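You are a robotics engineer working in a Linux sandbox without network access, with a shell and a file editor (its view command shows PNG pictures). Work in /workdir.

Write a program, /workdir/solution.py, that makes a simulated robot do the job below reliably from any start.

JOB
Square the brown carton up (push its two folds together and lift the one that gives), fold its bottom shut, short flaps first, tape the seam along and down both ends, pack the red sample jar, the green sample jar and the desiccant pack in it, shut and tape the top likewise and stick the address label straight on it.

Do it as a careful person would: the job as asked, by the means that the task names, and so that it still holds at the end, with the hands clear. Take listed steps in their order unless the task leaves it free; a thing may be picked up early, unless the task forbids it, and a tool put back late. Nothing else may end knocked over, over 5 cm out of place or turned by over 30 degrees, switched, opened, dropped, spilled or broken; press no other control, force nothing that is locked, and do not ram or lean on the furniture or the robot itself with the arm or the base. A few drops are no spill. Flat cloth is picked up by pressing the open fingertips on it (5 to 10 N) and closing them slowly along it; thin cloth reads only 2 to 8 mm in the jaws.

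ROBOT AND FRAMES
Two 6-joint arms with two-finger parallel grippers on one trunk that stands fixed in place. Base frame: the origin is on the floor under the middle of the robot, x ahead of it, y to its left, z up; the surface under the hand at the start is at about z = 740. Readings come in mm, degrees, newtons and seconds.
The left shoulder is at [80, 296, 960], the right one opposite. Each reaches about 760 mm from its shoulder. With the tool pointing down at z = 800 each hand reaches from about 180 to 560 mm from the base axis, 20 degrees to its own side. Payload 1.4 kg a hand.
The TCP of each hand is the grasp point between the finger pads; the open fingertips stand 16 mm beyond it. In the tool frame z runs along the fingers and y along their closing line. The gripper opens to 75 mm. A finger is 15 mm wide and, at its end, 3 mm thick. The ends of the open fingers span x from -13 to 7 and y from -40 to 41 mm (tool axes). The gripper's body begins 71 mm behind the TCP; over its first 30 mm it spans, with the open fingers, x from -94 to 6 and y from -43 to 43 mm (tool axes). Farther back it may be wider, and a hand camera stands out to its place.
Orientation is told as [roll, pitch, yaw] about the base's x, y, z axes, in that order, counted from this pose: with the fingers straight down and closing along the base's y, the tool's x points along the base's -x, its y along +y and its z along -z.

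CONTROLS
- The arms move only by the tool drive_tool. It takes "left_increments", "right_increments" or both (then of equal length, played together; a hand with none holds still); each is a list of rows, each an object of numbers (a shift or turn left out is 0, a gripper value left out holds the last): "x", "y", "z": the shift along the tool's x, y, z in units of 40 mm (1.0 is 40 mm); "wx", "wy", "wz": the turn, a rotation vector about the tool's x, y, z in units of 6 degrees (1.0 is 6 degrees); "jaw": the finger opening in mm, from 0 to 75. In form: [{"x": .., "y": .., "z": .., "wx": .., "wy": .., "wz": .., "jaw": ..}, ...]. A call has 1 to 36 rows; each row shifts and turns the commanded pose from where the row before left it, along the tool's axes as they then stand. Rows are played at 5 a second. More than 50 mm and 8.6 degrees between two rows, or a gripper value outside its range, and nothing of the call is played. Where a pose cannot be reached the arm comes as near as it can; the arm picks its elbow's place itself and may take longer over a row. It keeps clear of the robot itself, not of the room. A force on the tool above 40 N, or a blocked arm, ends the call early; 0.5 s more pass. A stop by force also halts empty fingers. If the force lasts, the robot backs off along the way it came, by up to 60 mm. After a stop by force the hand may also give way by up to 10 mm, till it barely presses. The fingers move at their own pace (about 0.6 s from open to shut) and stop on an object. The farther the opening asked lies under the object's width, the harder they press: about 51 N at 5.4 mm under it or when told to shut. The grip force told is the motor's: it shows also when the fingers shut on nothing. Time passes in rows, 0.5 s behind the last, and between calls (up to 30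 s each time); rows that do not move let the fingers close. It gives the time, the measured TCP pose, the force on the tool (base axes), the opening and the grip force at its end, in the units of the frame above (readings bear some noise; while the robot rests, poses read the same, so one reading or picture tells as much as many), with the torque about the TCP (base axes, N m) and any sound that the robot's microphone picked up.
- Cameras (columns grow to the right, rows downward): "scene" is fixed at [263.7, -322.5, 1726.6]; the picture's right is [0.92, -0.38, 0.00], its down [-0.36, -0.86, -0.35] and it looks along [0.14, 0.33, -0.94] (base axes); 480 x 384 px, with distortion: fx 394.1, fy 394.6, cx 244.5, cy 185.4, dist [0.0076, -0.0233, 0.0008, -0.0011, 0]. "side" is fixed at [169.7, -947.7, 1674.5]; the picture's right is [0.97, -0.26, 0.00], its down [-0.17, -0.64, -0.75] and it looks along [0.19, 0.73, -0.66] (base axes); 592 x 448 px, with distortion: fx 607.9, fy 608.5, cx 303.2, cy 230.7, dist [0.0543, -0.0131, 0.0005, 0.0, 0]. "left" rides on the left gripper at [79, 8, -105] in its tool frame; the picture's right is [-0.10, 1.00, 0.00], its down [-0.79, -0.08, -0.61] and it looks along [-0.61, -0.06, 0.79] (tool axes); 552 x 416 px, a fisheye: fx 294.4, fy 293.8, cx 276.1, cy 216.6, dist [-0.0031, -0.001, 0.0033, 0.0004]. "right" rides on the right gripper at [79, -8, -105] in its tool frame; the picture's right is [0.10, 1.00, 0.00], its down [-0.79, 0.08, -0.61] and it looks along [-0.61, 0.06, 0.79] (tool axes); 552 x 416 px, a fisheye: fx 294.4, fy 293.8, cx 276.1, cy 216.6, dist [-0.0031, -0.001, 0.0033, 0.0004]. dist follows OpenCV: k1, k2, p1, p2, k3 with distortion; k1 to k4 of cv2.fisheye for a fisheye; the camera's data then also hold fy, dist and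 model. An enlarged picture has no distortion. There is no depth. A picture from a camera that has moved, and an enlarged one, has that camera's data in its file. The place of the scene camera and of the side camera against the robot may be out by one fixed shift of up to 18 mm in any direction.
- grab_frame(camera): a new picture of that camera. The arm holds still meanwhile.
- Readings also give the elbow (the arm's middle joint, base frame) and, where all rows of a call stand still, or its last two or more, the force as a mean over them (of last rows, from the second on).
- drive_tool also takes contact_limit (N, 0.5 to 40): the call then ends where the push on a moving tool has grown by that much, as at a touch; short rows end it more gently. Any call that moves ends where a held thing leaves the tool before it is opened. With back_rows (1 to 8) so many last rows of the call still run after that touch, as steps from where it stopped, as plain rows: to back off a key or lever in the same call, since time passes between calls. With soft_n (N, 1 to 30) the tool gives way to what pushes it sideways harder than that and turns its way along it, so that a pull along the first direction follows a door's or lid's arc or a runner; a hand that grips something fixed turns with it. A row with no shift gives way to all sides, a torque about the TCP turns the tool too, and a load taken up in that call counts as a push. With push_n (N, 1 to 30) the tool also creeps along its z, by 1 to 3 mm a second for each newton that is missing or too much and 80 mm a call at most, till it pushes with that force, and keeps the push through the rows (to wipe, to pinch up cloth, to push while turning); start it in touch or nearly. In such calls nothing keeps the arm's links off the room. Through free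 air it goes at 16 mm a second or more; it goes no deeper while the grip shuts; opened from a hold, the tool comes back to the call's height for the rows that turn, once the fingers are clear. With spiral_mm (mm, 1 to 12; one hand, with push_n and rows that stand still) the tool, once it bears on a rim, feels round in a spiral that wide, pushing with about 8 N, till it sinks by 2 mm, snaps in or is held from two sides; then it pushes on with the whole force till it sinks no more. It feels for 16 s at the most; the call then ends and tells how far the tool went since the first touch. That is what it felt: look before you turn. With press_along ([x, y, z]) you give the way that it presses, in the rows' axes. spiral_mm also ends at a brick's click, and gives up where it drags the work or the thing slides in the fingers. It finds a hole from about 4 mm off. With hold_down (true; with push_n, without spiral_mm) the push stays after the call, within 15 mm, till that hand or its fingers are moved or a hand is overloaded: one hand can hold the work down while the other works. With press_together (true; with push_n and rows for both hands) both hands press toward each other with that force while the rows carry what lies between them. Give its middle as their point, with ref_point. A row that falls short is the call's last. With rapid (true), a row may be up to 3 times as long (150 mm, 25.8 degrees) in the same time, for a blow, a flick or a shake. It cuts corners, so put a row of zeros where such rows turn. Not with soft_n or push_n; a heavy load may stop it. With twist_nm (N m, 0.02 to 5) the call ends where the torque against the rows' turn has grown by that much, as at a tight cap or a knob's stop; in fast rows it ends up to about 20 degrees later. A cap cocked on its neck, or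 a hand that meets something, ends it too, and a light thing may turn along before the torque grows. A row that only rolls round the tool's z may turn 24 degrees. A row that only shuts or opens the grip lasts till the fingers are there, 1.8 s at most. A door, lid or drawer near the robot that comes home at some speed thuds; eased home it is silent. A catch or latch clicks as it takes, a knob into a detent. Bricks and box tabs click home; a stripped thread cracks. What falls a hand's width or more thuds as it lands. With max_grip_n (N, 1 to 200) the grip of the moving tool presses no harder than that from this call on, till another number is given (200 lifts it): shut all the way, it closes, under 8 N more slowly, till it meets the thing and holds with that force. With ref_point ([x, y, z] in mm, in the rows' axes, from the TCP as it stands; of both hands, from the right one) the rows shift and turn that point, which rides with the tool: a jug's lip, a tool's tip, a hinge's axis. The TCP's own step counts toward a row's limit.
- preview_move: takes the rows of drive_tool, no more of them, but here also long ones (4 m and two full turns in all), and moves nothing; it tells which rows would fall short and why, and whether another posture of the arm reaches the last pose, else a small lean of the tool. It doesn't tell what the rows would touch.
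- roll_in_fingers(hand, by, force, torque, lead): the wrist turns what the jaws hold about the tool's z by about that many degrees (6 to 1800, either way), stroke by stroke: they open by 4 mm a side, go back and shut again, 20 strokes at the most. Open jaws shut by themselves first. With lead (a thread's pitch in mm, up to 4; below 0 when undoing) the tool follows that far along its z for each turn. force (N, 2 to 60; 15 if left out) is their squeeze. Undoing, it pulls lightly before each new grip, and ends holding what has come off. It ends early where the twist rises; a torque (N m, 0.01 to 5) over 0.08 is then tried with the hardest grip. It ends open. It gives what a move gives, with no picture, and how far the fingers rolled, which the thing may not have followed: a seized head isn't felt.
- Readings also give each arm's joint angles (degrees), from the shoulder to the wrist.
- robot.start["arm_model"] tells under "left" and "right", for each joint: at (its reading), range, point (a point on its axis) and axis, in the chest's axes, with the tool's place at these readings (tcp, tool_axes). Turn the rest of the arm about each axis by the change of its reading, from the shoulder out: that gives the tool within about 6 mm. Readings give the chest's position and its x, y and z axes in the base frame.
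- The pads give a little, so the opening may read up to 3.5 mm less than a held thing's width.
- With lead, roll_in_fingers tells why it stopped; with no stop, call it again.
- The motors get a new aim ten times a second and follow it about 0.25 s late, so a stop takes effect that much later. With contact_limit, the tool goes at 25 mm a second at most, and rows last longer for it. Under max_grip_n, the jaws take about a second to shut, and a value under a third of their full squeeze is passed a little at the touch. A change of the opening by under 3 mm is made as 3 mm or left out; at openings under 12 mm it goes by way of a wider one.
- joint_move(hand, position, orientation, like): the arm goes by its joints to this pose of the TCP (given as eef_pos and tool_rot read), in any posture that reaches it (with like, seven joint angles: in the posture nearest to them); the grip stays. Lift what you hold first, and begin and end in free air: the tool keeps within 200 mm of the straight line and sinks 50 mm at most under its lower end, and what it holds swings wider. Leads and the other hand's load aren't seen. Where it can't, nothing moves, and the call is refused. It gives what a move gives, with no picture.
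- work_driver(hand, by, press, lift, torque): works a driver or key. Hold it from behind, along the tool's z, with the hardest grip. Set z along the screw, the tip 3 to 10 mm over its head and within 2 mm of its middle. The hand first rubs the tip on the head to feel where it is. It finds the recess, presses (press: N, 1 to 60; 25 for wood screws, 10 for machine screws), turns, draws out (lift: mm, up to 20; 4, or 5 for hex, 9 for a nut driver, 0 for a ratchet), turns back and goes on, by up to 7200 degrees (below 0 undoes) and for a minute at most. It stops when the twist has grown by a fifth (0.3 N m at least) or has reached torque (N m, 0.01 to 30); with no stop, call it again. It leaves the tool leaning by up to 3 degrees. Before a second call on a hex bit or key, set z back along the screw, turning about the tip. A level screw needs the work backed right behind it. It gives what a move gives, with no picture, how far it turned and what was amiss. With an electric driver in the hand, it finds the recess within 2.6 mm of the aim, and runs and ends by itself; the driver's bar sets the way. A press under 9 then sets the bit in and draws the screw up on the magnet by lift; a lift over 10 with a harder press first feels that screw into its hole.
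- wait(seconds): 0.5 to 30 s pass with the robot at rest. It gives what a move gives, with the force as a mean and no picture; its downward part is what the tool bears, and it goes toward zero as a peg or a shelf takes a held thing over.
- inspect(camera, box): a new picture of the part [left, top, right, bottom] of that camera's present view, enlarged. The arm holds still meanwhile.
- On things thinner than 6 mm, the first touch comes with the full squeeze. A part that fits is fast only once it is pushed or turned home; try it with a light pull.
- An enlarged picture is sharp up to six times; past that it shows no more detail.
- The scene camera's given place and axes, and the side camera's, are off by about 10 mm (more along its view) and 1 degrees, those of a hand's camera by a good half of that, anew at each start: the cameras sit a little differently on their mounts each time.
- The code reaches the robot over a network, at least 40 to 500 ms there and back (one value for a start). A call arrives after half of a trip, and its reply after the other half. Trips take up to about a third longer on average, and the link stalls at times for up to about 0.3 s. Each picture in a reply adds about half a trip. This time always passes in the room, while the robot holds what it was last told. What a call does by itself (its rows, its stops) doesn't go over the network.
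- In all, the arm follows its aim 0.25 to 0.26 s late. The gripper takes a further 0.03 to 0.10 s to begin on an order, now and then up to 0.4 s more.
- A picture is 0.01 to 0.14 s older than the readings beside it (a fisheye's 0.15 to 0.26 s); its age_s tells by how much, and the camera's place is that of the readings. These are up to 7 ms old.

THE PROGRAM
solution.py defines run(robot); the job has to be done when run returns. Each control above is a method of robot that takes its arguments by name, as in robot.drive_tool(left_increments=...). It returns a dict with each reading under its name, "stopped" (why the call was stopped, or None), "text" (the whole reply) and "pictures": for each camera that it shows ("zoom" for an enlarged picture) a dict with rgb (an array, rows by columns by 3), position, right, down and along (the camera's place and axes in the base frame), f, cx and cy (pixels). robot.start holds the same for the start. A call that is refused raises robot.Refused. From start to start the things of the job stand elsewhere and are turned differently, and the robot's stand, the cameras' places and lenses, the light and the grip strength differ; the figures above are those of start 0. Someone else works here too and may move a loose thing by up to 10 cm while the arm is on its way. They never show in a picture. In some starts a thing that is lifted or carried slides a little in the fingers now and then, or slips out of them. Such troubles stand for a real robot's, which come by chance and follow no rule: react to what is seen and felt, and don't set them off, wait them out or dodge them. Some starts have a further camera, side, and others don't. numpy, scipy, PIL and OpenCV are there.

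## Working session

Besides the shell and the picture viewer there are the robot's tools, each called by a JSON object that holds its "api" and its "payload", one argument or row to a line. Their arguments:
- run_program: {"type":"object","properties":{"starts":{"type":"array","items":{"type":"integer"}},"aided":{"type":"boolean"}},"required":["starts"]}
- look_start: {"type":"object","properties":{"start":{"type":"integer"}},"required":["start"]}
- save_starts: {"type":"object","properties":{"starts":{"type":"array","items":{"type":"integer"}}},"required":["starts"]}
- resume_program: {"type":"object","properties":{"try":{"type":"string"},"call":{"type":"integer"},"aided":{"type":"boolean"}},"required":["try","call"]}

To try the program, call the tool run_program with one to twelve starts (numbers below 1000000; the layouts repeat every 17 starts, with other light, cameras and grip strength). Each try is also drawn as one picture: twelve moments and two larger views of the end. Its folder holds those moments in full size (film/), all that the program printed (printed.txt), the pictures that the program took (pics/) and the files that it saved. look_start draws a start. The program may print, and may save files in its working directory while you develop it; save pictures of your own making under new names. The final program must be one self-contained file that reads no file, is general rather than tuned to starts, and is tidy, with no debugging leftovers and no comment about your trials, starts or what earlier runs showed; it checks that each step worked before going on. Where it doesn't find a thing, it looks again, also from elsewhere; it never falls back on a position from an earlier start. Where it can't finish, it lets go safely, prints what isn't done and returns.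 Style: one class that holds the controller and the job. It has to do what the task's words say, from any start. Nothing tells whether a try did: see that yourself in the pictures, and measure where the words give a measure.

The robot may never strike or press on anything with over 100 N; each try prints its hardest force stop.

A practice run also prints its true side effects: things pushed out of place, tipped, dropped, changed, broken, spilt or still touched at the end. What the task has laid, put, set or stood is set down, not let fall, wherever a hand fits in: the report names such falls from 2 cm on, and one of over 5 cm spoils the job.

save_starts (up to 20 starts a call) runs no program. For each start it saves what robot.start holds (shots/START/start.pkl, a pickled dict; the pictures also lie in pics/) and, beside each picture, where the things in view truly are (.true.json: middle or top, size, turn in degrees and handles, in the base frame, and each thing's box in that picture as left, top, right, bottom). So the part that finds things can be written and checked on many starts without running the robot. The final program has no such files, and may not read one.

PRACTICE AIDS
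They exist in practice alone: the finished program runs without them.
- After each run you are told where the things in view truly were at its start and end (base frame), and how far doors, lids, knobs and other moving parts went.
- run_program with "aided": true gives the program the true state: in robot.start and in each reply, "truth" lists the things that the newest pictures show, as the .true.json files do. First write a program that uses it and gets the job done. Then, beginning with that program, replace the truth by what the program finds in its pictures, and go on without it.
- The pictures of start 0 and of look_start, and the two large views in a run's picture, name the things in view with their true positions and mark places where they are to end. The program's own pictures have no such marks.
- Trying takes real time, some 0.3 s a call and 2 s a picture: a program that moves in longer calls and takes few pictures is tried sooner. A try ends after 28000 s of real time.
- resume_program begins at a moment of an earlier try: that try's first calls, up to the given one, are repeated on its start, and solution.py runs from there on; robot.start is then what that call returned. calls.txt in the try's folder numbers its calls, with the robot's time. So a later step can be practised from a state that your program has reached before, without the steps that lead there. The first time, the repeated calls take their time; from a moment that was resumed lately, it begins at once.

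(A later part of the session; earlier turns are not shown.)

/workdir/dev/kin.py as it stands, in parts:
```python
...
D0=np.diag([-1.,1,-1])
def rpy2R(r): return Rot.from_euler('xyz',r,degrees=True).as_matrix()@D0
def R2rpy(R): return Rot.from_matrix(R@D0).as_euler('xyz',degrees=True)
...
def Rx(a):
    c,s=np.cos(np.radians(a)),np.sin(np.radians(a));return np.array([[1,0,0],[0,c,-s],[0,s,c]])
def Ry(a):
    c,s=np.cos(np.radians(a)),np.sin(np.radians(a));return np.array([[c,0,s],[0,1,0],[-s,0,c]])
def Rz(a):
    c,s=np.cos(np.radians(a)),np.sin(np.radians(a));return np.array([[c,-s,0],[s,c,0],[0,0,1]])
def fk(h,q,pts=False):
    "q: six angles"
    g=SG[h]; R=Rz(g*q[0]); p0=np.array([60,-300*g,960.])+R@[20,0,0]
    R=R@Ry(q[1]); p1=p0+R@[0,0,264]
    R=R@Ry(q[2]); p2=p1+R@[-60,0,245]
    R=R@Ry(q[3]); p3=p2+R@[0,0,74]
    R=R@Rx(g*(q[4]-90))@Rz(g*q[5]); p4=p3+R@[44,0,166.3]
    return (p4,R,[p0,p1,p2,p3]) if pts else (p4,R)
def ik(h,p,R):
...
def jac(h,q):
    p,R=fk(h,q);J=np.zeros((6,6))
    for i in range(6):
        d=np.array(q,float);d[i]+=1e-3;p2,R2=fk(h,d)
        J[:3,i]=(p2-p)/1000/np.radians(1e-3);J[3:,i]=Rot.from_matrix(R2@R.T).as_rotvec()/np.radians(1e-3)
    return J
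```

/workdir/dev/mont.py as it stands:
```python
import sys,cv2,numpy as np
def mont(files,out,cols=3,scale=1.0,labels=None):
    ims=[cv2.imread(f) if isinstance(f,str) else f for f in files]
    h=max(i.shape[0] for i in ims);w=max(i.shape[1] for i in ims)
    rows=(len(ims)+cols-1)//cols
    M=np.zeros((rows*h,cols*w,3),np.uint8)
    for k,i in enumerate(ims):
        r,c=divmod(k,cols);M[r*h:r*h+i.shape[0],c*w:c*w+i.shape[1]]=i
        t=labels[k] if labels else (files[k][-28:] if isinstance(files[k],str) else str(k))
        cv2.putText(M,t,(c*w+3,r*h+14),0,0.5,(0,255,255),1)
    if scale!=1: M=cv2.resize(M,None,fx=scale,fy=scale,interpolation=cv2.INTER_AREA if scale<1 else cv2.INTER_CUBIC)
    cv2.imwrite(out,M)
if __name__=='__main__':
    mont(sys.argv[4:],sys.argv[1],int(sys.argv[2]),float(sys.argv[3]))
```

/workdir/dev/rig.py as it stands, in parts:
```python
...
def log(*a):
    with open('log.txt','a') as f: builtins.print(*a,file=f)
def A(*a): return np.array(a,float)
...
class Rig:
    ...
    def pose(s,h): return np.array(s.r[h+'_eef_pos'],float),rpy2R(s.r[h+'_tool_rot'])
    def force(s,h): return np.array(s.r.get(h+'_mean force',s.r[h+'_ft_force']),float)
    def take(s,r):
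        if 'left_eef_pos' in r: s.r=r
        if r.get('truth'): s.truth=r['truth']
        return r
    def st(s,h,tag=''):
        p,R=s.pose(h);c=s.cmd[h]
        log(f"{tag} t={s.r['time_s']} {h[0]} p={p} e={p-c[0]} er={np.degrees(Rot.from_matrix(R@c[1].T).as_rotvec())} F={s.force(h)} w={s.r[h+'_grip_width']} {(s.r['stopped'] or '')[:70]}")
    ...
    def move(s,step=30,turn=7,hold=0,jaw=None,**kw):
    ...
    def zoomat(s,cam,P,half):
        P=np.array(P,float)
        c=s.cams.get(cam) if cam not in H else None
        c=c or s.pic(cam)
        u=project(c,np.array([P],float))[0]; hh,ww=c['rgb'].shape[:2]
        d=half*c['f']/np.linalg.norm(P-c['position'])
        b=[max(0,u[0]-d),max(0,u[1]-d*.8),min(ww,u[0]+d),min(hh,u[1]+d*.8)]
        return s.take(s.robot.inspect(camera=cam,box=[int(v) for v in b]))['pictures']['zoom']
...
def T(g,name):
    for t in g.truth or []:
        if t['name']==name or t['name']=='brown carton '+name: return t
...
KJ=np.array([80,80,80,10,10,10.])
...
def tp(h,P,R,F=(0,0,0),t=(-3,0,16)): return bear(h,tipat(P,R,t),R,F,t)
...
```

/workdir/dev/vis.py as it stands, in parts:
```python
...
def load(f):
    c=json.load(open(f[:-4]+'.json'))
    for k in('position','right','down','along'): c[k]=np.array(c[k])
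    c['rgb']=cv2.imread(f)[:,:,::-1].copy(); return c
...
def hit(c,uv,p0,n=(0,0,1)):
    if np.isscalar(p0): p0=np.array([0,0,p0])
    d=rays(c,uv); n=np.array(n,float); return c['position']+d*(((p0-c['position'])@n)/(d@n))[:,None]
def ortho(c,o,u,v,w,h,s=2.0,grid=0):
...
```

View /tmp/m.png

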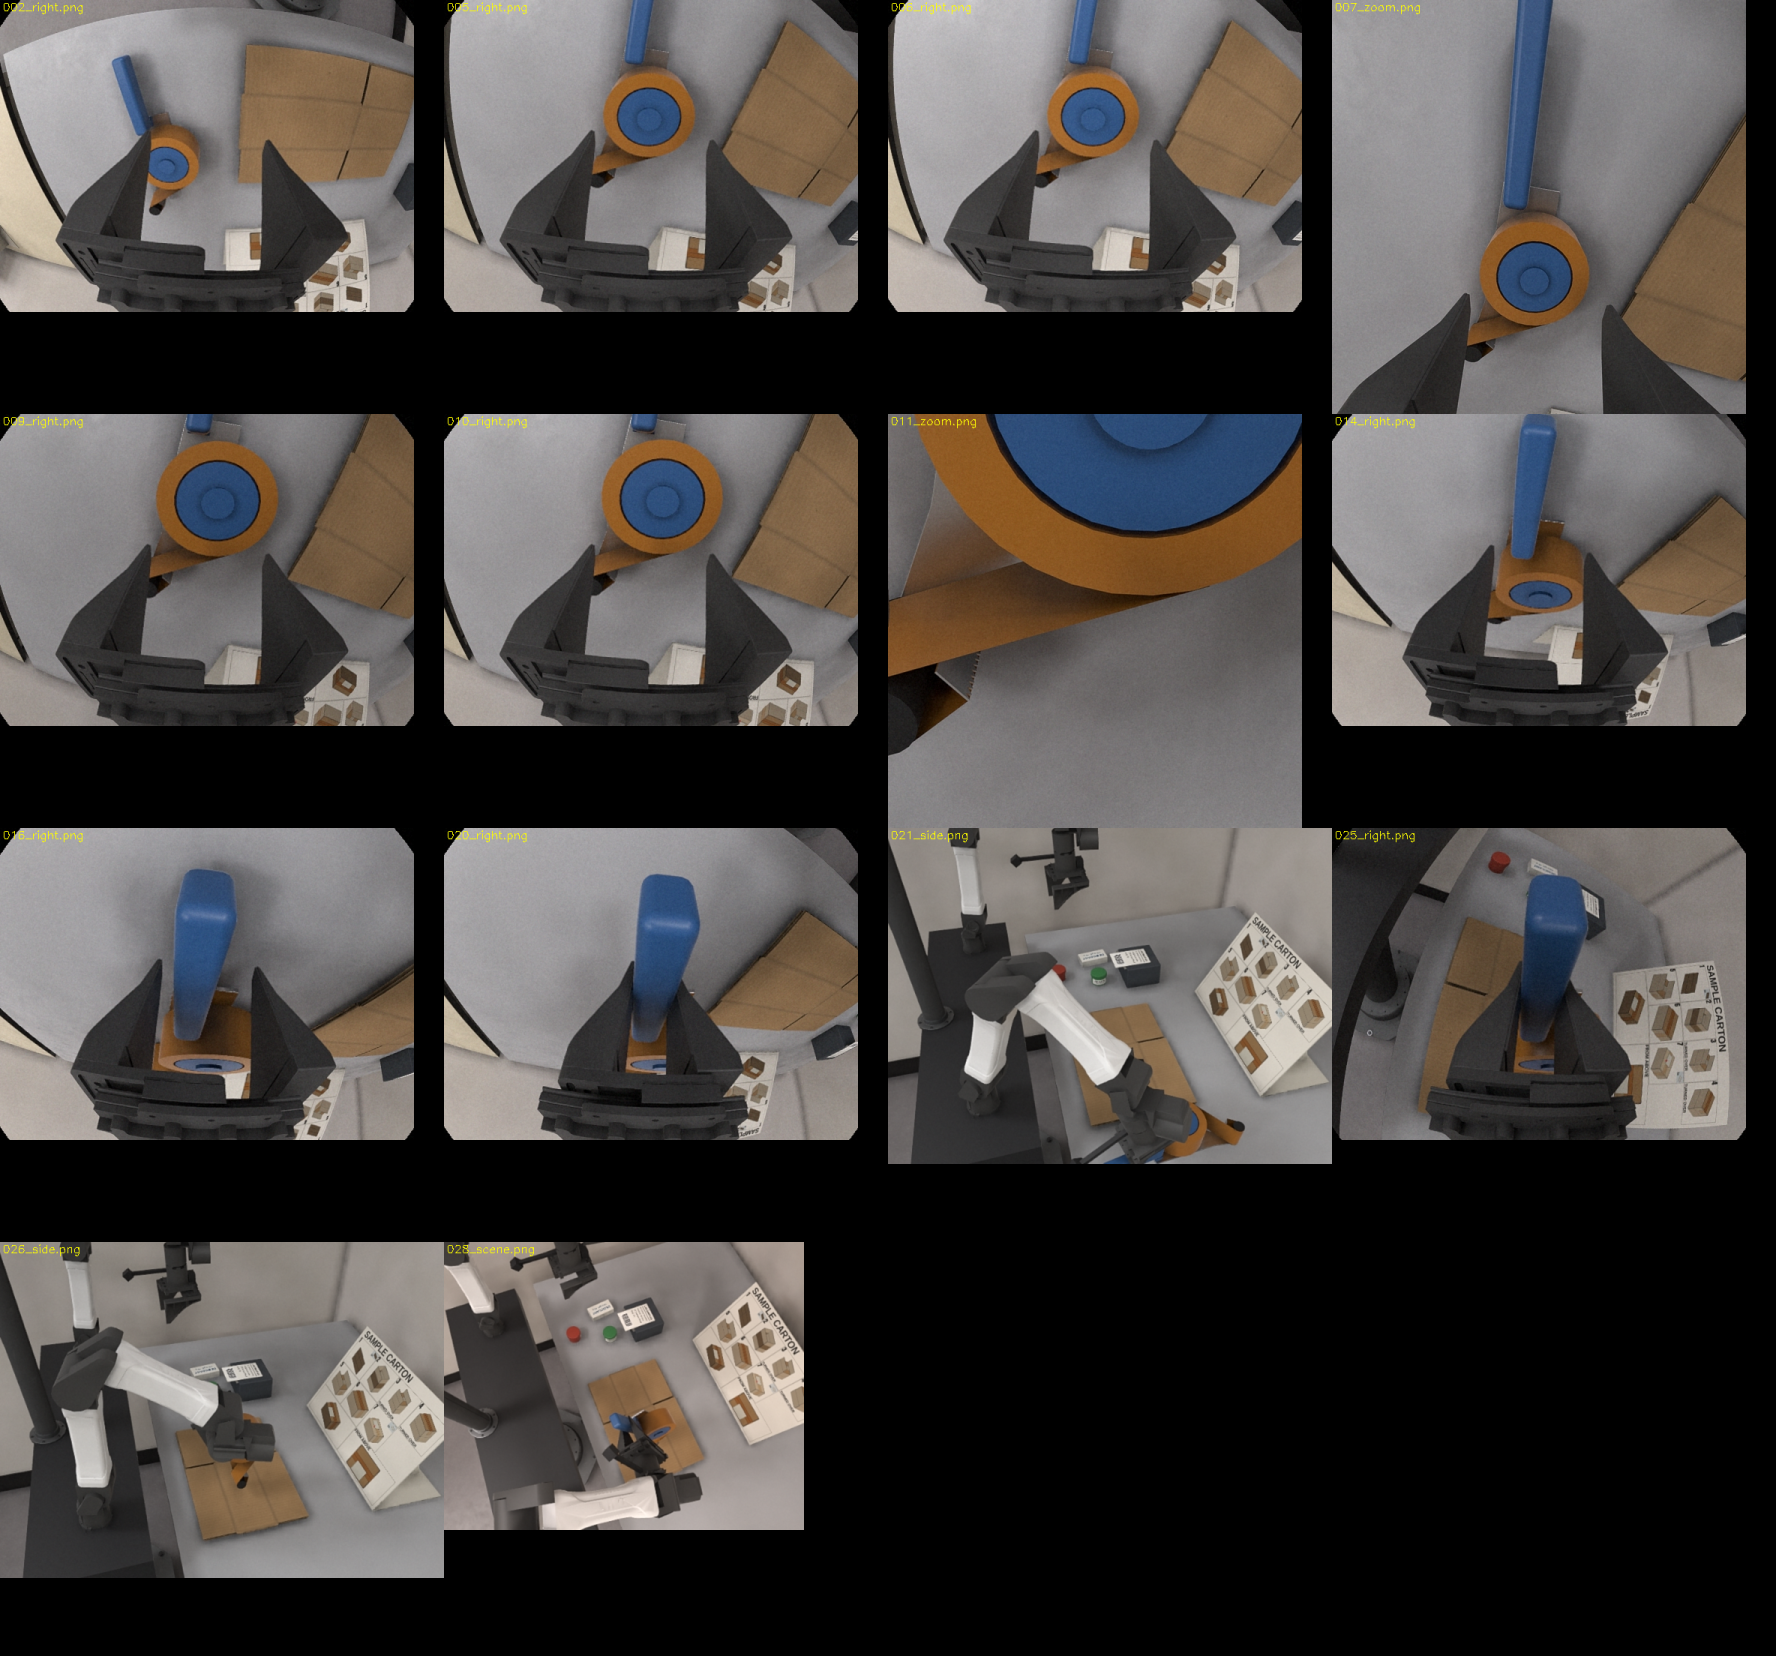

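```bash
cd /workdir/dev; python3 - <<'E'
from vis import *
from kin import *
import numpy as np
ims=[]
c=load('../runs/014_start0/pics/006_right.png'); Rg=Rz(10)
for z in (796,):
    ims.append(ortho(c,[436,-486,z],Rg[:,0],Rg[:,1],(-180,180),(-90,90),3,20))
for f in('010','007'):
  c=load(f'../runs/003_start2/pics/{f}_zoom.png'); print(c['position'],c['rgb'].shape)
c=load('../runs/003_start2/pics/010_zoom.png')
# handle ends, roll centre, roller centre in that zoom
P=hit(c,[[(646-414)/.7,(765-630)/.7],[(663-414)/.7,(894-630)/.7]],797); Hh=hit(c,[[(520-414)/.7,(668-630)/.7],[(592-414)/.7,(749-630)/.7]],783)
print(P,Hh); u=Hh[1]-Hh[0];u/=np.linalg.norm(u); v=np.cross([0,0,1],u); print(np.degrees(np.arctan2(u[1],u[0])))
ims.append(ortho(c,[*P[0][:2],794],u,v,(-220,140),(-100,80),3,20))
cv2.imwrite('/tmp/m.png',np.vstack(ims))
E
```

```text
[1014.1 -345.6 1669.6] (450, 592, 3)
[ 371.4 -337.4 1804.6] (384, 480, 3)
[[ 599.1 -535.7  797. ]
 [ 721.9 -545.1  797. ]] [[ 443.1 -636.5  783. ]
 [ 556.9 -583.8  783. ]]
24.849674850002877
```

View /tmp/m.png

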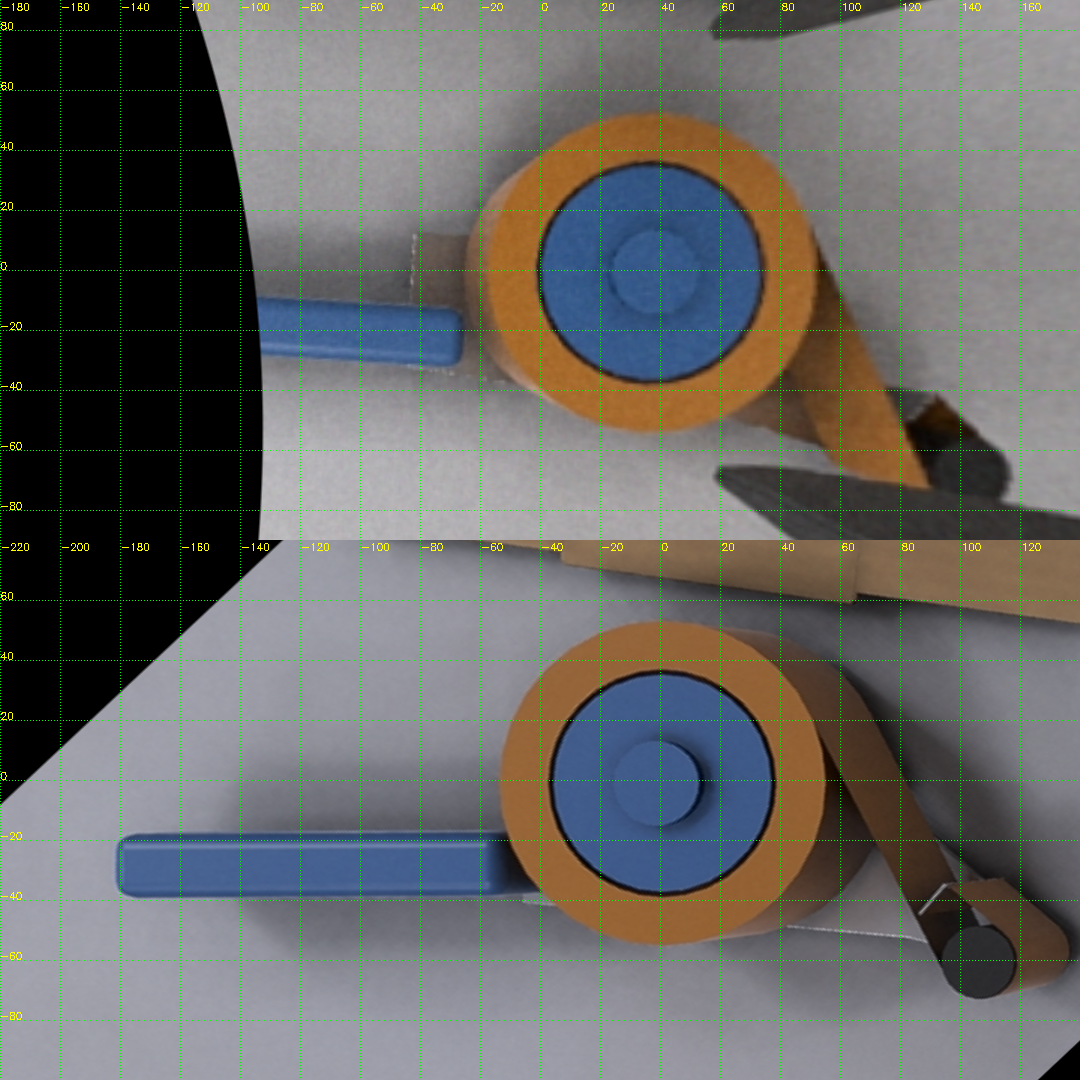

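```bash
cd /workdir
cat >> dev/rig.py <<'E'
def bearw(h,p,R,loads):
    "loads: (tool point, force that the tool exerts there)"
    q,m=ik(h,p,R); w=np.zeros(6)
    for at,F in loads: F=np.array(F,float); w+=np.r_[F,np.cross(R@np.array(at,float)/1000,F)]
    return fk(h,q+np.degrees(jac(h,q).T@w/KJ))
GG=Ry(-25)@D0; ROLLER=A(235.5,-32.5,0); GCOM=A(115,10,0)
def U(hd,lean,side=0): return Rz(hd)@Rx(90+side)@Rz(-(90-lean))
def gunp(P,Rg,F=(0,0,0)):
    R=Rg@GG; return bearw('right',np.array(P,float)-Rg@ROLLER,R,[(GG.T@GCOM,(0,0,4.3)),(GG.T@ROLLER,F)])
def roller(g):
    p,R=g.pose('right'); return p+R@GG.T@ROLLER
E
cat > solution.py <<'E'
import sys; sys.path.insert(0,'/workdir/dev')
from rig import *
def run(robot):
    g=Rig(robot)
    g.move(left=tp('left',[410,-20,780],Rx(-20)@D0),jaw=0)
    g.move(left=tp('left',[410,-20,745],Rx(-20)@D0),step=6)
    g.move(left=tp('left',[410,-20,748],Rx(-20)@D0,(0,0,-12)),step=10)
    def go(P,lean,F=(0,0,0),pic=1,**k):
        g.move(right=gunp(P,U(0,lean,4),F),hold=2,**k); log(P,lean,F,'->',roller(g),g.force('right'),g.r['right_torque'],g.r['text'][-300:] if 'ound' in g.r['text'] else '')
        if pic: g.zoomat('side',roller(g)+A(20,0,10),90); log([t for t in g.truth if 'gun' in t['name'] or 'tape' in t['name'] or t['name']=='brown carton'])
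    go([490,-230,800],15,pic=0)
    go([490,-230,762],15,step=5)
    go([490,-230,762],15,(0,0,-6),step=5,pic=0)
    go([460,-230,762],15,(0,0,-6),step=5)
    go([430,-230,762],15,(0,0,-6),step=5)
    go([370,-230,762],15,(0,0,-6),step=5)
    go([330,-230,775],0,step=5)
    go([330,-230,775],-20,step=8,turn=3)
E

```

```text
(no output)
```

{"api": "resume_program", "payload": {
  "try": "014_start0",
  "call": 23,
  "aided": true
}}

```text
start 0: the program crashed; ended at 34 s after 3 calls; force stops 0; side effects: parcel left is still touched; parcel gun is still touched; picture: runs/015_start0/film.png
truly, at the start (base frame, mm): brown carton middle [412.0, -70.0, 742.0], turned -90.0 degrees; red sample jar middle [300.0, 237.0, 760.0], turned 121.0 degrees; brown carton inside top [367.0, -70.0, 823.0], turned -90.0 degrees; green sample jar middle [424.0, 189.0, 760.0], turned -6.0 degrees; desiccant pack middle [430.0, 304.0, 752.0], turned -174.0 degrees; address label middle [527.0, 190.0, 815.0], turned -90.0 degrees; brown carton left bottom flap middle [325.0, -35.0, 748.0], turned to 0.0 degrees (shut 90.0, open 0.0); brown carton front bottom flap middle [321.0, -70.0, 742.0], turned to 0.0 degrees (shut 90.0, open 0.0); brown carton left wall middle [412.0, -35.0, 748.0], turned to 2.0 degrees (shut 90.0, open 0.0); brown carton back bottom flap middle [321.0, -230.0, 751.0], turned to 0.0 degrees (shut 90.0, open 0.0); brown carton right bottom flap middle [324.0, -265.0, 745.0], turned to -0.0 degrees (shut 90.0, open 0.0); brown carton back wall middle [412.0, -230.0, 751.0], turned to 178.0 degrees (shut 90.0, open 0.0); brown carton left top flap middle [499.0, -35.0, 748.0], turned to 0.0 degrees (shut 90.0, open 0.0); brown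 carton front top flap middle [503.0, -70.0, 742.0], turned to 0.0 degrees (shut 90.0, open 0.0); brown carton right wall middle [412.0, -265.0, 745.0], turned to 2.0 degrees (shut 90.0, open 0.0); brown carton back top flap middle [503.0, -230.0, 751.0], turned to 0.0 degrees (shut 90.0, open 0.0)
truly, at the end (base frame, mm): brown carton middle [412.0, -70.0, 742.0], turned -90.0 degrees; red sample jar middle [300.0, 237.0, 760.0], turned 121.0 degrees; brown carton inside top [367.0, -70.0, 823.0], turned -90.0 degrees; green sample jar middle [424.0, 189.0, 760.0], turned -6.0 degrees; desiccant pack middle [430.0, 304.0, 752.0], turned -174.0 degrees; address label middle [527.0, 190.0, 815.0], turned -90.0 degrees; brown carton left wall middle [412.0, -35.0, 748.0], turned to 2.0 degrees (shut 90.0, open 0.0); brown carton left bottom flap middle [325.0, -35.0, 748.0], turned to 0.0 degrees (shut 90.0, open 0.0); brown carton left top flap middle [499.0, -35.0, 748.0], turned to 0.0 degrees (shut 90.0, open 0.0); brown carton front bottom flap middle [321.0, -70.0, 742.0], turned to 0.0 degrees (shut 90.0, open 0.0); brown carton front top flap middle [503.0, -70.0, 742.0], turned to 0.0 degrees (shut 90.0, open 0.0); blue tape gun middle [382.0, -205.0, 953.0], turned -16.0 degrees; brown carton back wall middle [412.0, -230.0, 751.0], turned to 178.0 degrees (shut 90.0, open 0.0); brown carton back bottom flap middle [321.0, -230.0, 751.0], turned to 0.0 degrees (shut 90.0, open 0.0); brown carton back top flap middle [503.0, -230.0, 751.0], turned to 0.0 degrees (shut 90.0, open 0.0); label feeder middle [553.0, 190.0, 777.0], turned -90.0 degrees
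truly, parts that move: brown carton left bottom flap turns from 90 (shut) to 0 (open) degrees: 0 at the start, 0 to 0 on the way, 0 at the end; brown carton front bottom flap turns from 90 (shut) to 0 (open) degrees: 0 at the start, 0 to 0 on the way, 0 at the end; brown carton left wall turns from 90 (shut) to 0 (open) degrees: 2 at the start, 2 to 2 on the way, 2 at the end; brown carton back bottom flap turns from 90 (shut) to 0 (open) degrees: 0 at the start, 0 to 0 on the way, 0 at the end; brown carton right bottom flap turns from 90 (shut) to 0 (open) degrees: -0 at the start, -0 to -0 on the way, -0 at the end; brown carton back wall turns from 90 (shut) to 0 (open) degrees: 178 at the start, 178 to 178 on the way, 178 at the end; brown carton left top flap turns from 90 (shut) to 0 (open) degrees: 0 at the start, 0 to 0 on the way, 0 at the end; brown carton front top flap turns from 90 (shut) to 0 (open) degrees: 0 at the start, 0 to 0 on the way, 0 at the end
Traceback (most recent call last):
  File "solution.py", line 11, in run
    go([490,-230,800],15,pic=0)
    ~~^^^^^^^^^^^^^^^^^^^^^^^^^
  File "solution.py", line 9, in go
    g.move(right=gunp(P,U(0,lean,4),F),hold=2,**k); log(P,lean,F,'->',roller(g),g.force('right'),g.r['right_torque'],g.r['text'][-300:] if 'ound' in g.r['text'] else '')
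    ~~~~~~^^^^^^^^^^^^^^^^^^^^^^^^^^^^^^^^^^^^^^^^
  File "/workdir/dev/rig.py", line 63, in move
    return s.play(paths,jaw,**kw)
           ~~~~~~^^^^^^^^^^^^^^^^
  File "/workdir/dev/rig.py", line 35, in play
    if m<0.5: log('UNREACHABLE',h,p,R2rpy(R),q); raise RuntimeError('unreachable')
                                                 ^^^^^^^^^^^^^^^^^^^^^^^^^^^^^^^^^
RuntimeError: unreachable
```

```bash
cd /workdir; tail -1 runs/015_start0/log.txt; cat > dev/dry.py <<'E'
"dry run of solution.py without physics: python3 dev/dry.py [run_dir_with_state.pkl]"
import sys,pickle,json,os,runpy,copy; sys.path.insert(0,'/workdir/dev')
from rig import *
class Fake:
    class Refused(Exception): pass
    def __init__(s,st):
        s.start=st; s.r=dict(st); s.P={h:(A(*st[h+'_eef_pos']),rpy2R(st[h+'_tool_rot'])) for h in H}; s.n=0; s.m={h:99 for h in H}
    def out(s):
        s.n+=1; r=dict(s.r); r['stopped']=None; r['text']=''
        for h in H:
            r[h+'_eef_pos']=list(s.P[h][0]); r[h+'_tool_rot']=list(R2rpy(s.P[h][1])); q=ik(h,*s.P[h])[0]; r[h+'_joint angles']=[q[0],q[1],0,*q[2:]]
        r['pictures']=dict(s.start['pictures']); r['pictures']['zoom']=r['pictures'].get('scene'); return r
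    def drive_tool(s,**k):
        for h in H:
            for w in k.get(h+'_increments',[]):
                p,R=s.P[h]; d=A(*[w.get(a,0) for a in'xyz'])*40; t=A(*[w.get('w'+a,0) for a in'xyz'])*6
                assert np.linalg.norm(d)<=50 and np.linalg.norm(t)<=8.6,(d,t)
                s.P[h]=(p+R@d,R@Rot.from_rotvec(np.radians(t)).as_matrix()); s.m[h]=min(s.m[h],ik(h,*s.P[h])[1])
        return s.out()
    def joint_move(s,hand,position,orientation,like=None): s.P[hand]=(A(*position),rpy2R(orientation)); return s.out()
    def __getattr__(s,n): return lambda **k:s.out()
st=pickle.load(open('/workdir/shots/0/start.pkl','rb')); st['truth']=json.load(open('/workdir/shots/0/pics/000_side.true.json'))['things']+[{'name':'blue tape gun','centre':[436,-486,769],'yaw':10,'handles':[[347,-519,769]]}]
if len(sys.argv)>1: st.update(pickle.load(open(sys.argv[1],'rb')))
os.makedirs('/tmp/dry',exist_ok=True); os.chdir('/tmp/dry'); open('log.txt','w')
f=Fake(st)
try: runpy.run_path('/workdir/solution.py')['run'](f)
except Exception as e:
    import traceback; print(''.join(traceback.format_exc().splitlines(True)[-12:])); os.system('tail -1 log.txt')
print('calls',f.n,'margins',f.m)
E
python3 - <<'E'
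import re
s=open('/workdir/dev/rig.py').read()
s=s.replace("""        if r.get('truth'): s.truth=r['truth']
        return r""","""        if r.get('truth'): s.truth=r['truth']
        s.n=getattr(s,'n',0)+1
        if 'left_eef_pos' in r: pickle.dump({k:v for k,v in r.items() if k not in('pictures',)}|{'truth':s.truth},open(f'st{s.n}.pkl','wb'))
        return r""")
open('/workdir/dev/rig.py','w').write(s)
E
cd dev; python3 - <<'E'
from rig import *
for phi in(0,25,40):
  G=Ry(-phi)@D0
  for z in (856,936):
    print('phi',phi,'z',z)
    for lean in(-20,0,20,40,60):
        best=[]
        row=''
        for x in range(200,700,25):
            # best over lateral offset
            m=[(ik('right',A(x,y,z)-U(0,lean)@ROLLER,U(0,lean)@G)[1],y) for y in range(-300,50,10)]
            ys=[y for mm,y in m if mm>1]
            row+=(f'{x}:{min(ys)}..{max(ys)} ' if ys and x%50==0 else '')
        print('  lean',lean,row)
E
```

```text
UNREACHABLE right [ 463.7 -245.5 1056.5] [ 46.3  65.6 -50. ] [-16.7  39.6  71.5  93.2  18.2  46.4]
phi 0 z 856
  lean -20 
  lean 0 
  lean 20 
  lean 40 
  lean 60 
phi 0 z 936
  lean -20 
  lean 0 
  lean 20 
  lean 40 
  lean 60 
phi 25 z 856
  lean -20 200:-140..-80 250:-130..-70 300:-120..-60 350:-100..-50 400:-60..-50 
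  lean 0 200:-150..-100 250:-160..-90 300:-170..-80 350:-170..-70 400:-160..-60 450:-140..-40 500:-110..-30 
  lean 20 200:-140..-110 250:-160..-100 300:-180..-90 350:-200..-70 400:-210..-60 450:-220..-40 500:-220..-30 550:-210..-20 600:-180..0 
  lean 40 250:-140..-120 300:-170..-90 350:-200..-70 400:-230..-50 450:-250..-20 500:-270..0 550:-280..20 600:-280..40 650:-270..40 
  lean 60 300:-140..-140 350:-180..30 400:-220..40 450:-250..40 500:-280..40 550:-300..40 600:-300..40 650:-300..40 
phi 25 z 936
  lean -20 200:-90..-80 250:-90..-70 300:-70..-60 
  lean 0 200:-120..-100 250:-120..-90 300:-120..-80 350:-120..-70 400:-110..-60 450:-80..-40 
  lean 20 200:-130..-110 250:-140..-100 300:-150..-90 350:-160..-70 400:-170..-60 450:-170..-40 500:-170..-30 550:-150..-20 600:-30..-20 
  lean 40 250:-130..-120 300:-150..-90 350:-170..-70 400:-190..-50 450:-210..-20 500:-230..0 550:-240..20 600:-240..40 650:-230..40 
  lean 60 300:-130..-80 350:-160..30 400:-190..40 450:-220..40 500:-240..40 550:-270..40 600:-280..40 650:-300..40 
phi 40 z 856
  lean -20 200:-120..-70 250:-100..-50 300:-70..-30 
  lean 0 200:-150..-90 250:-160..-80 300:-170..-60 350:-170..-40 400:-150..-30 450:-110..-10 
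  lean 20 200:-150..-120 250:-170..-100 300:-200..-80 350:-230..-60 400:-250..-40 450:-260..-20 500:-260..0 550:-240..20 600:-190..40 
  lean 40 250:-140..-140 300:-180..-110 350:-230..-80 400:-280..-40 450:-300..-10 500:-300..20 550:-300..40 600:-300..40 650:-300..40 
  lean 60 350:-170..-70 400:-260..30 450:-300..40 500:-300..40 550:-300..40 600:-300..40 650:-300..40 
phi 40 z 936
  lean -20 
  lean 0 200:-100..-90 250:-100..-80 300:-90..-60 350:-80..-40 400:-30..-30 
  lean 20 200:-130..-120 250:-140..-100 300:-150..-80 350:-170..-60 400:-180..-40 450:-180..-20 500:-170..0 550:-130..20 
  lean 40 250:-140..-140 300:-160..-110 350:-190..-80 400:-220..-40 450:-260..-10 500:-280..20 550:-300..40 600:-300..40 650:-290..40 
  lean 60 350:-160..-70 400:-210..30 450:-260..40 500:-300..40 550:-300..40 600:-300..40 650:-300..40 
```

```bash
cd /workdir; sed -i 's/,-230,/,-150,/g; s/\[410,-20,/[410,15,/g; s/go(\[330,-150,775\],0,/go([330,-150,775],5,/; s/go(\[330,-150,775\],-20,/go([330,-130,775],-15,/' solution.py; python3 - <<'E'
import pickle,sys; sys.path.insert(0,'dev')
from rig import *
p,R=A(327,-202,1034),U(0,30)@GG
pickle.dump({'right_eef_pos':list(p),'right_tool_rot':list(R2rpy(R))},open('/tmp/s.pkl','wb'))
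E
python3 dev/dry.py /tmp/s.pkl
```

```text
calls 17 margins {'left': np.float64(6.590165639798059), 'right': np.float64(9.8089911058713)}
```

{"api": "resume_program", "payload": {
  "try": "014_start0",
  "call": 23,
  "aided": true
}}

```text
start 0: the program ran to its end; ended at 57 s after 18 calls; force stops 0; side effects: parcel left is still touched; parcel gun is still touched; picture: runs/016_start0/film.png
truly, at the start (base frame, mm): brown carton middle [412.0, -70.0, 742.0], turned -90.0 degrees; red sample jar middle [300.0, 237.0, 760.0], turned 121.0 degrees; brown carton inside top [367.0, -70.0, 823.0], turned -90.0 degrees; green sample jar middle [424.0, 189.0, 760.0], turned -6.0 degrees; desiccant pack middle [430.0, 304.0, 752.0], turned -174.0 degrees; address label middle [527.0, 190.0, 815.0], turned -90.0 degrees; brown carton left bottom flap middle [325.0, -35.0, 748.0], turned to 0.0 degrees (shut 90.0, open 0.0); brown carton front bottom flap middle [321.0, -70.0, 742.0], turned to 0.0 degrees (shut 90.0, open 0.0); brown carton left wall middle [412.0, -35.0, 748.0], turned to 2.0 degrees (shut 90.0, open 0.0); brown carton back bottom flap middle [321.0, -230.0, 751.0], turned to 0.0 degrees (shut 90.0, open 0.0); brown carton right bottom flap middle [324.0, -265.0, 745.0], turned to -0.0 degrees (shut 90.0, open 0.0); brown carton back wall middle [412.0, -230.0, 751.0], turned to 178.0 degrees (shut 90.0, open 0.0); brown carton left top flap middle [499.0, -35.0, 748.0], turned to 0.0 degrees (shut 90.0, open 0.0); brown carton front top flap middle [503.0, -70.0, 742.0], turned to 0.0 degrees (shut 90.0, open 0.0); brown carton right wall middle [412.0, -265.0, 745.0], turned to 2.0 degrees (shut 90.0, open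 0.0); brown carton back top flap middle [503.0, -230.0, 751.0], turned to 0.0 degrees (shut 90.0, open 0.0)
truly, at the end (base frame, mm): brown carton middle [412.0, -70.0, 742.0], turned -90.0 degrees; red sample jar middle [300.0, 237.0, 760.0], turned 121.0 degrees; brown carton inside top [367.0, -70.0, 823.0], turned -90.0 degrees; green sample jar middle [424.0, 189.0, 760.0], turned -6.0 degrees; desiccant pack middle [430.0, 304.0, 752.0], turned -174.0 degrees; address label middle [527.0, 190.0, 815.0], turned -90.0 degrees; brown carton left wall middle [412.0, -35.0, 748.0], turned to 2.0 degrees (shut 90.0, open 0.0); brown carton left bottom flap middle [325.0, -35.0, 748.0], turned to 0.0 degrees (shut 90.0, open 0.0); brown carton left top flap middle [499.0, -35.0, 748.0], turned to 0.0 degrees (shut 90.0, open 0.0); blue tape gun middle [426.0, -130.0, 925.0], turned 166.0 degrees; brown carton front bottom flap middle [321.0, -70.0, 742.0], turned to 0.0 degrees (shut 90.0, open 0.0); brown carton front top flap middle [503.0, -70.0, 742.0], turned to 0.0 degrees (shut 90.0, open 0.0); label feeder middle [553.0, 190.0, 777.0], turned -90.0 degrees; brown carton back wall middle [412.0, -230.0, 751.0], turned to 178.0 degrees (shut 90.0, open 0.0); brown carton back bottom flap middle [321.0, -230.0, 751.0], turned to 0.0 degrees (shut 90.0, open 0.0); brown carton back top flap middle [503.0, -230.0, 751.0], turned to 0.5 degrees (shut 90.0, open 0.0)
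truly, parts that move: brown carton left bottom flap turns from 90 (shut) to 0 (open) degrees: 0 at the start, 0 to 0 on the way, 0 at the end; brown carton front bottom flap turns from 90 (shut) to 0 (open) degrees: 0 at the start, 0 to 0 on the way, 0 at the end; brown carton left wall turns from 90 (shut) to 0 (open) degrees: 2 at the start, 2 to 2 on the way, 2 at the end; brown carton back bottom flap turns from 90 (shut) to 0 (open) degrees: 0 at the start, 0 to 0 on the way, 0 at the end; brown carton right bottom flap turns from 90 (shut) to 0 (open) degrees: -0 at the start, -0 to -0 on the way, -0 at the end; brown carton back wall turns from 90 (shut) to 0 (open) degrees: 178 at the start, 178 to 178 on the way, 178 at the end; brown carton left top flap turns from 90 (shut) to 0 (open) degrees: 0 at the start, 0 to 0 on the way, 0 at the end; brown carton front top flap turns from 90 (shut) to 0 (open) degrees: 0 at the start, 0 to 0 on the way, 0 at the end
```

```bash
cd /workdir; cat > dev/show.sh <<'E'
#!/bin/bash
# show.sh [cols] [scale] [glob]: log + montage of the last run
d=$(ls -d /workdir/runs/* | tail -1); echo $d; cut -c1-${W:-400} $d/log.txt; cd $d/pics; f=$(ls ${3:-*}.png | grep -v ^000); [ -n "$f" ] && python3 /workdir/dev/mont.py /tmp/m.png ${1:-3} ${2:-0.8} $f
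E
chmod +x dev/show.sh; dev/show.sh 3 0.9
```

```text
/workdir/runs/016_start0
[490, -150, 800] 15 (0, 0, 0) -> [ 506.  -136.9  834.4] [-2.3  0.3 -3.6] [-0.09, 0.22, 0.0] 
[490, -150, 762] 15 (0, 0, 0) -> [ 512.1 -134.1  799. ] [-0.4 -1.  -2.2] [-0.13, 0.24, -0.03] 
[{'name': 'brown carton', 'centre': [412.0, -70.0, 742.0], 'size': [230.0, 101.0, 4.0], 'yaw': -90.0, 'tilt': 0, 'foot_top_z': [740.0, 743.0]}, {'name': 'blue tape gun', 'centre': [516.0, -154.0, 940.0], 'size': [307.0, 125.0, 58.0], 'yaw': 7.0, 'tilt': 93, 'foot_top_z': [774.0, 1106.0], 'handles': [[471.0, -157.0, 1024.0]]}]
[490, -150, 762] 15 (0, 0, -6) -> [ 497.1 -145.5  770.6] [-3.3  1.2 -1.4] [-0.07, 0.12, -0.01] 
[460, -150, 762] 15 (0, 0, -6) -> [ 475.7 -142.1  771.1] [ 4.3 -2.1 -1. ] [-0.04, 0.05, -0.03] 
[{'name': 'brown carton', 'centre': [412.0, -70.0, 742.0], 'size': [230.0, 101.0, 4.0], 'yaw': -90.0, 'tilt': 0, 'foot_top_z': [740.0, 743.0]}, {'name': 'blue tape gun', 'centre': [483.0, -154.0, 915.0], 'size': [307.0, 125.0, 58.0], 'yaw': 0.0, 'tilt': 90, 'foot_top_z': [750.0, 1080.0], 'handles': [[440.0, -154.0, 1000.0]]}]
[430, -150, 762] 15 (0, 0, -6) -> [ 443.8 -141.7  771. ] [ 3.8 -1.6 -0.8] [-0.03, 0.05, -0.03] 
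[{'name': 'brown carton', 'centre': [412.0, -70.0, 742.0], 'size': [230.0, 101.0, 4.0], 'yaw': -90.0, 'tilt': 0, 'foot_top_z': [740.0, 743.0]}, {'name': 'blue tape gun', 'centre': [450.0, -152.0, 915.0], 'size': [307.0, 125.0, 58.0], 'yaw': 1.0, 'tilt': 90, 'foot_top_z': [750.0, 1080.0], 'handles': [[407.0, -153.0, 1000.0]]}]
[370, -150, 762] 15 (0, 0, -6) -> [ 387.3 -141.4  770.6] [ 3.4 -1.3 -0.5] [-0.03, 0.0, -0.03] 
[{'name': 'brown carton', 'centre': [412.0, -70.0, 742.0], 'size': [230.0, 101.0, 4.0], 'yaw': -90.0, 'tilt': 0, 'foot_top_z': [740.0, 743.0]}, {'name': 'blue tape gun', 'centre': [391.0, -153.0, 915.0], 'size': [307.0, 125.0, 58.0], 'yaw': 2.0, 'tilt': 90, 'foot_top_z': [750.0, 1080.0], 'handles': [[347.0, -154.0, 999.0]]}]
[330, -150, 775] 5 (0, 0, 0) -> [ 339.6 -131.7  792.5] [-3.   1.9 -4.8] [-0.11, 0.16, 0.0] 
[{'name': 'brown carton', 'centre': [412.0, -70.0, 742.0], 'size': [230.0, 101.0, 4.0], 'yaw': -90.0, 'tilt': 0, 'foot_top_z': [740.0, 743.0]}, {'name': 'blue tape gun', 'centre': [372.0, -150.0, 934.0], 'size': [307.0, 125.0, 58.0], 'yaw': 20.0, 'tilt': 92, 'foot_top_z': [773.0, 1095.0], 'handles': [[343.0, -154.0, 1024.0]]}]
[330, -130, 775] -15 (0, 0, 0) -> [ 345.6 -110.   800.3] [-4.8  1.5 -4.2] [-0.06, -0.06, -0.05] 
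[{'name': 'brown carton', 'centre': [412.0, -70.0, 742.0], 'size': [230.0, 101.0, 4.0], 'yaw': -90.0, 'tilt': 0, 'foot_top_z': [740.0, 743.0]}, {'name': 'blue tape gun', 'centre': [426.0, -130.0, 925.0], 'size': [307.0, 125.0, 58.0], 'yaw': 166.0, 'tilt': 94, 'foot_top_z': [761.0, 1090.0], 'handles': [[428.0, -135.0, 1020.0]]}]
```

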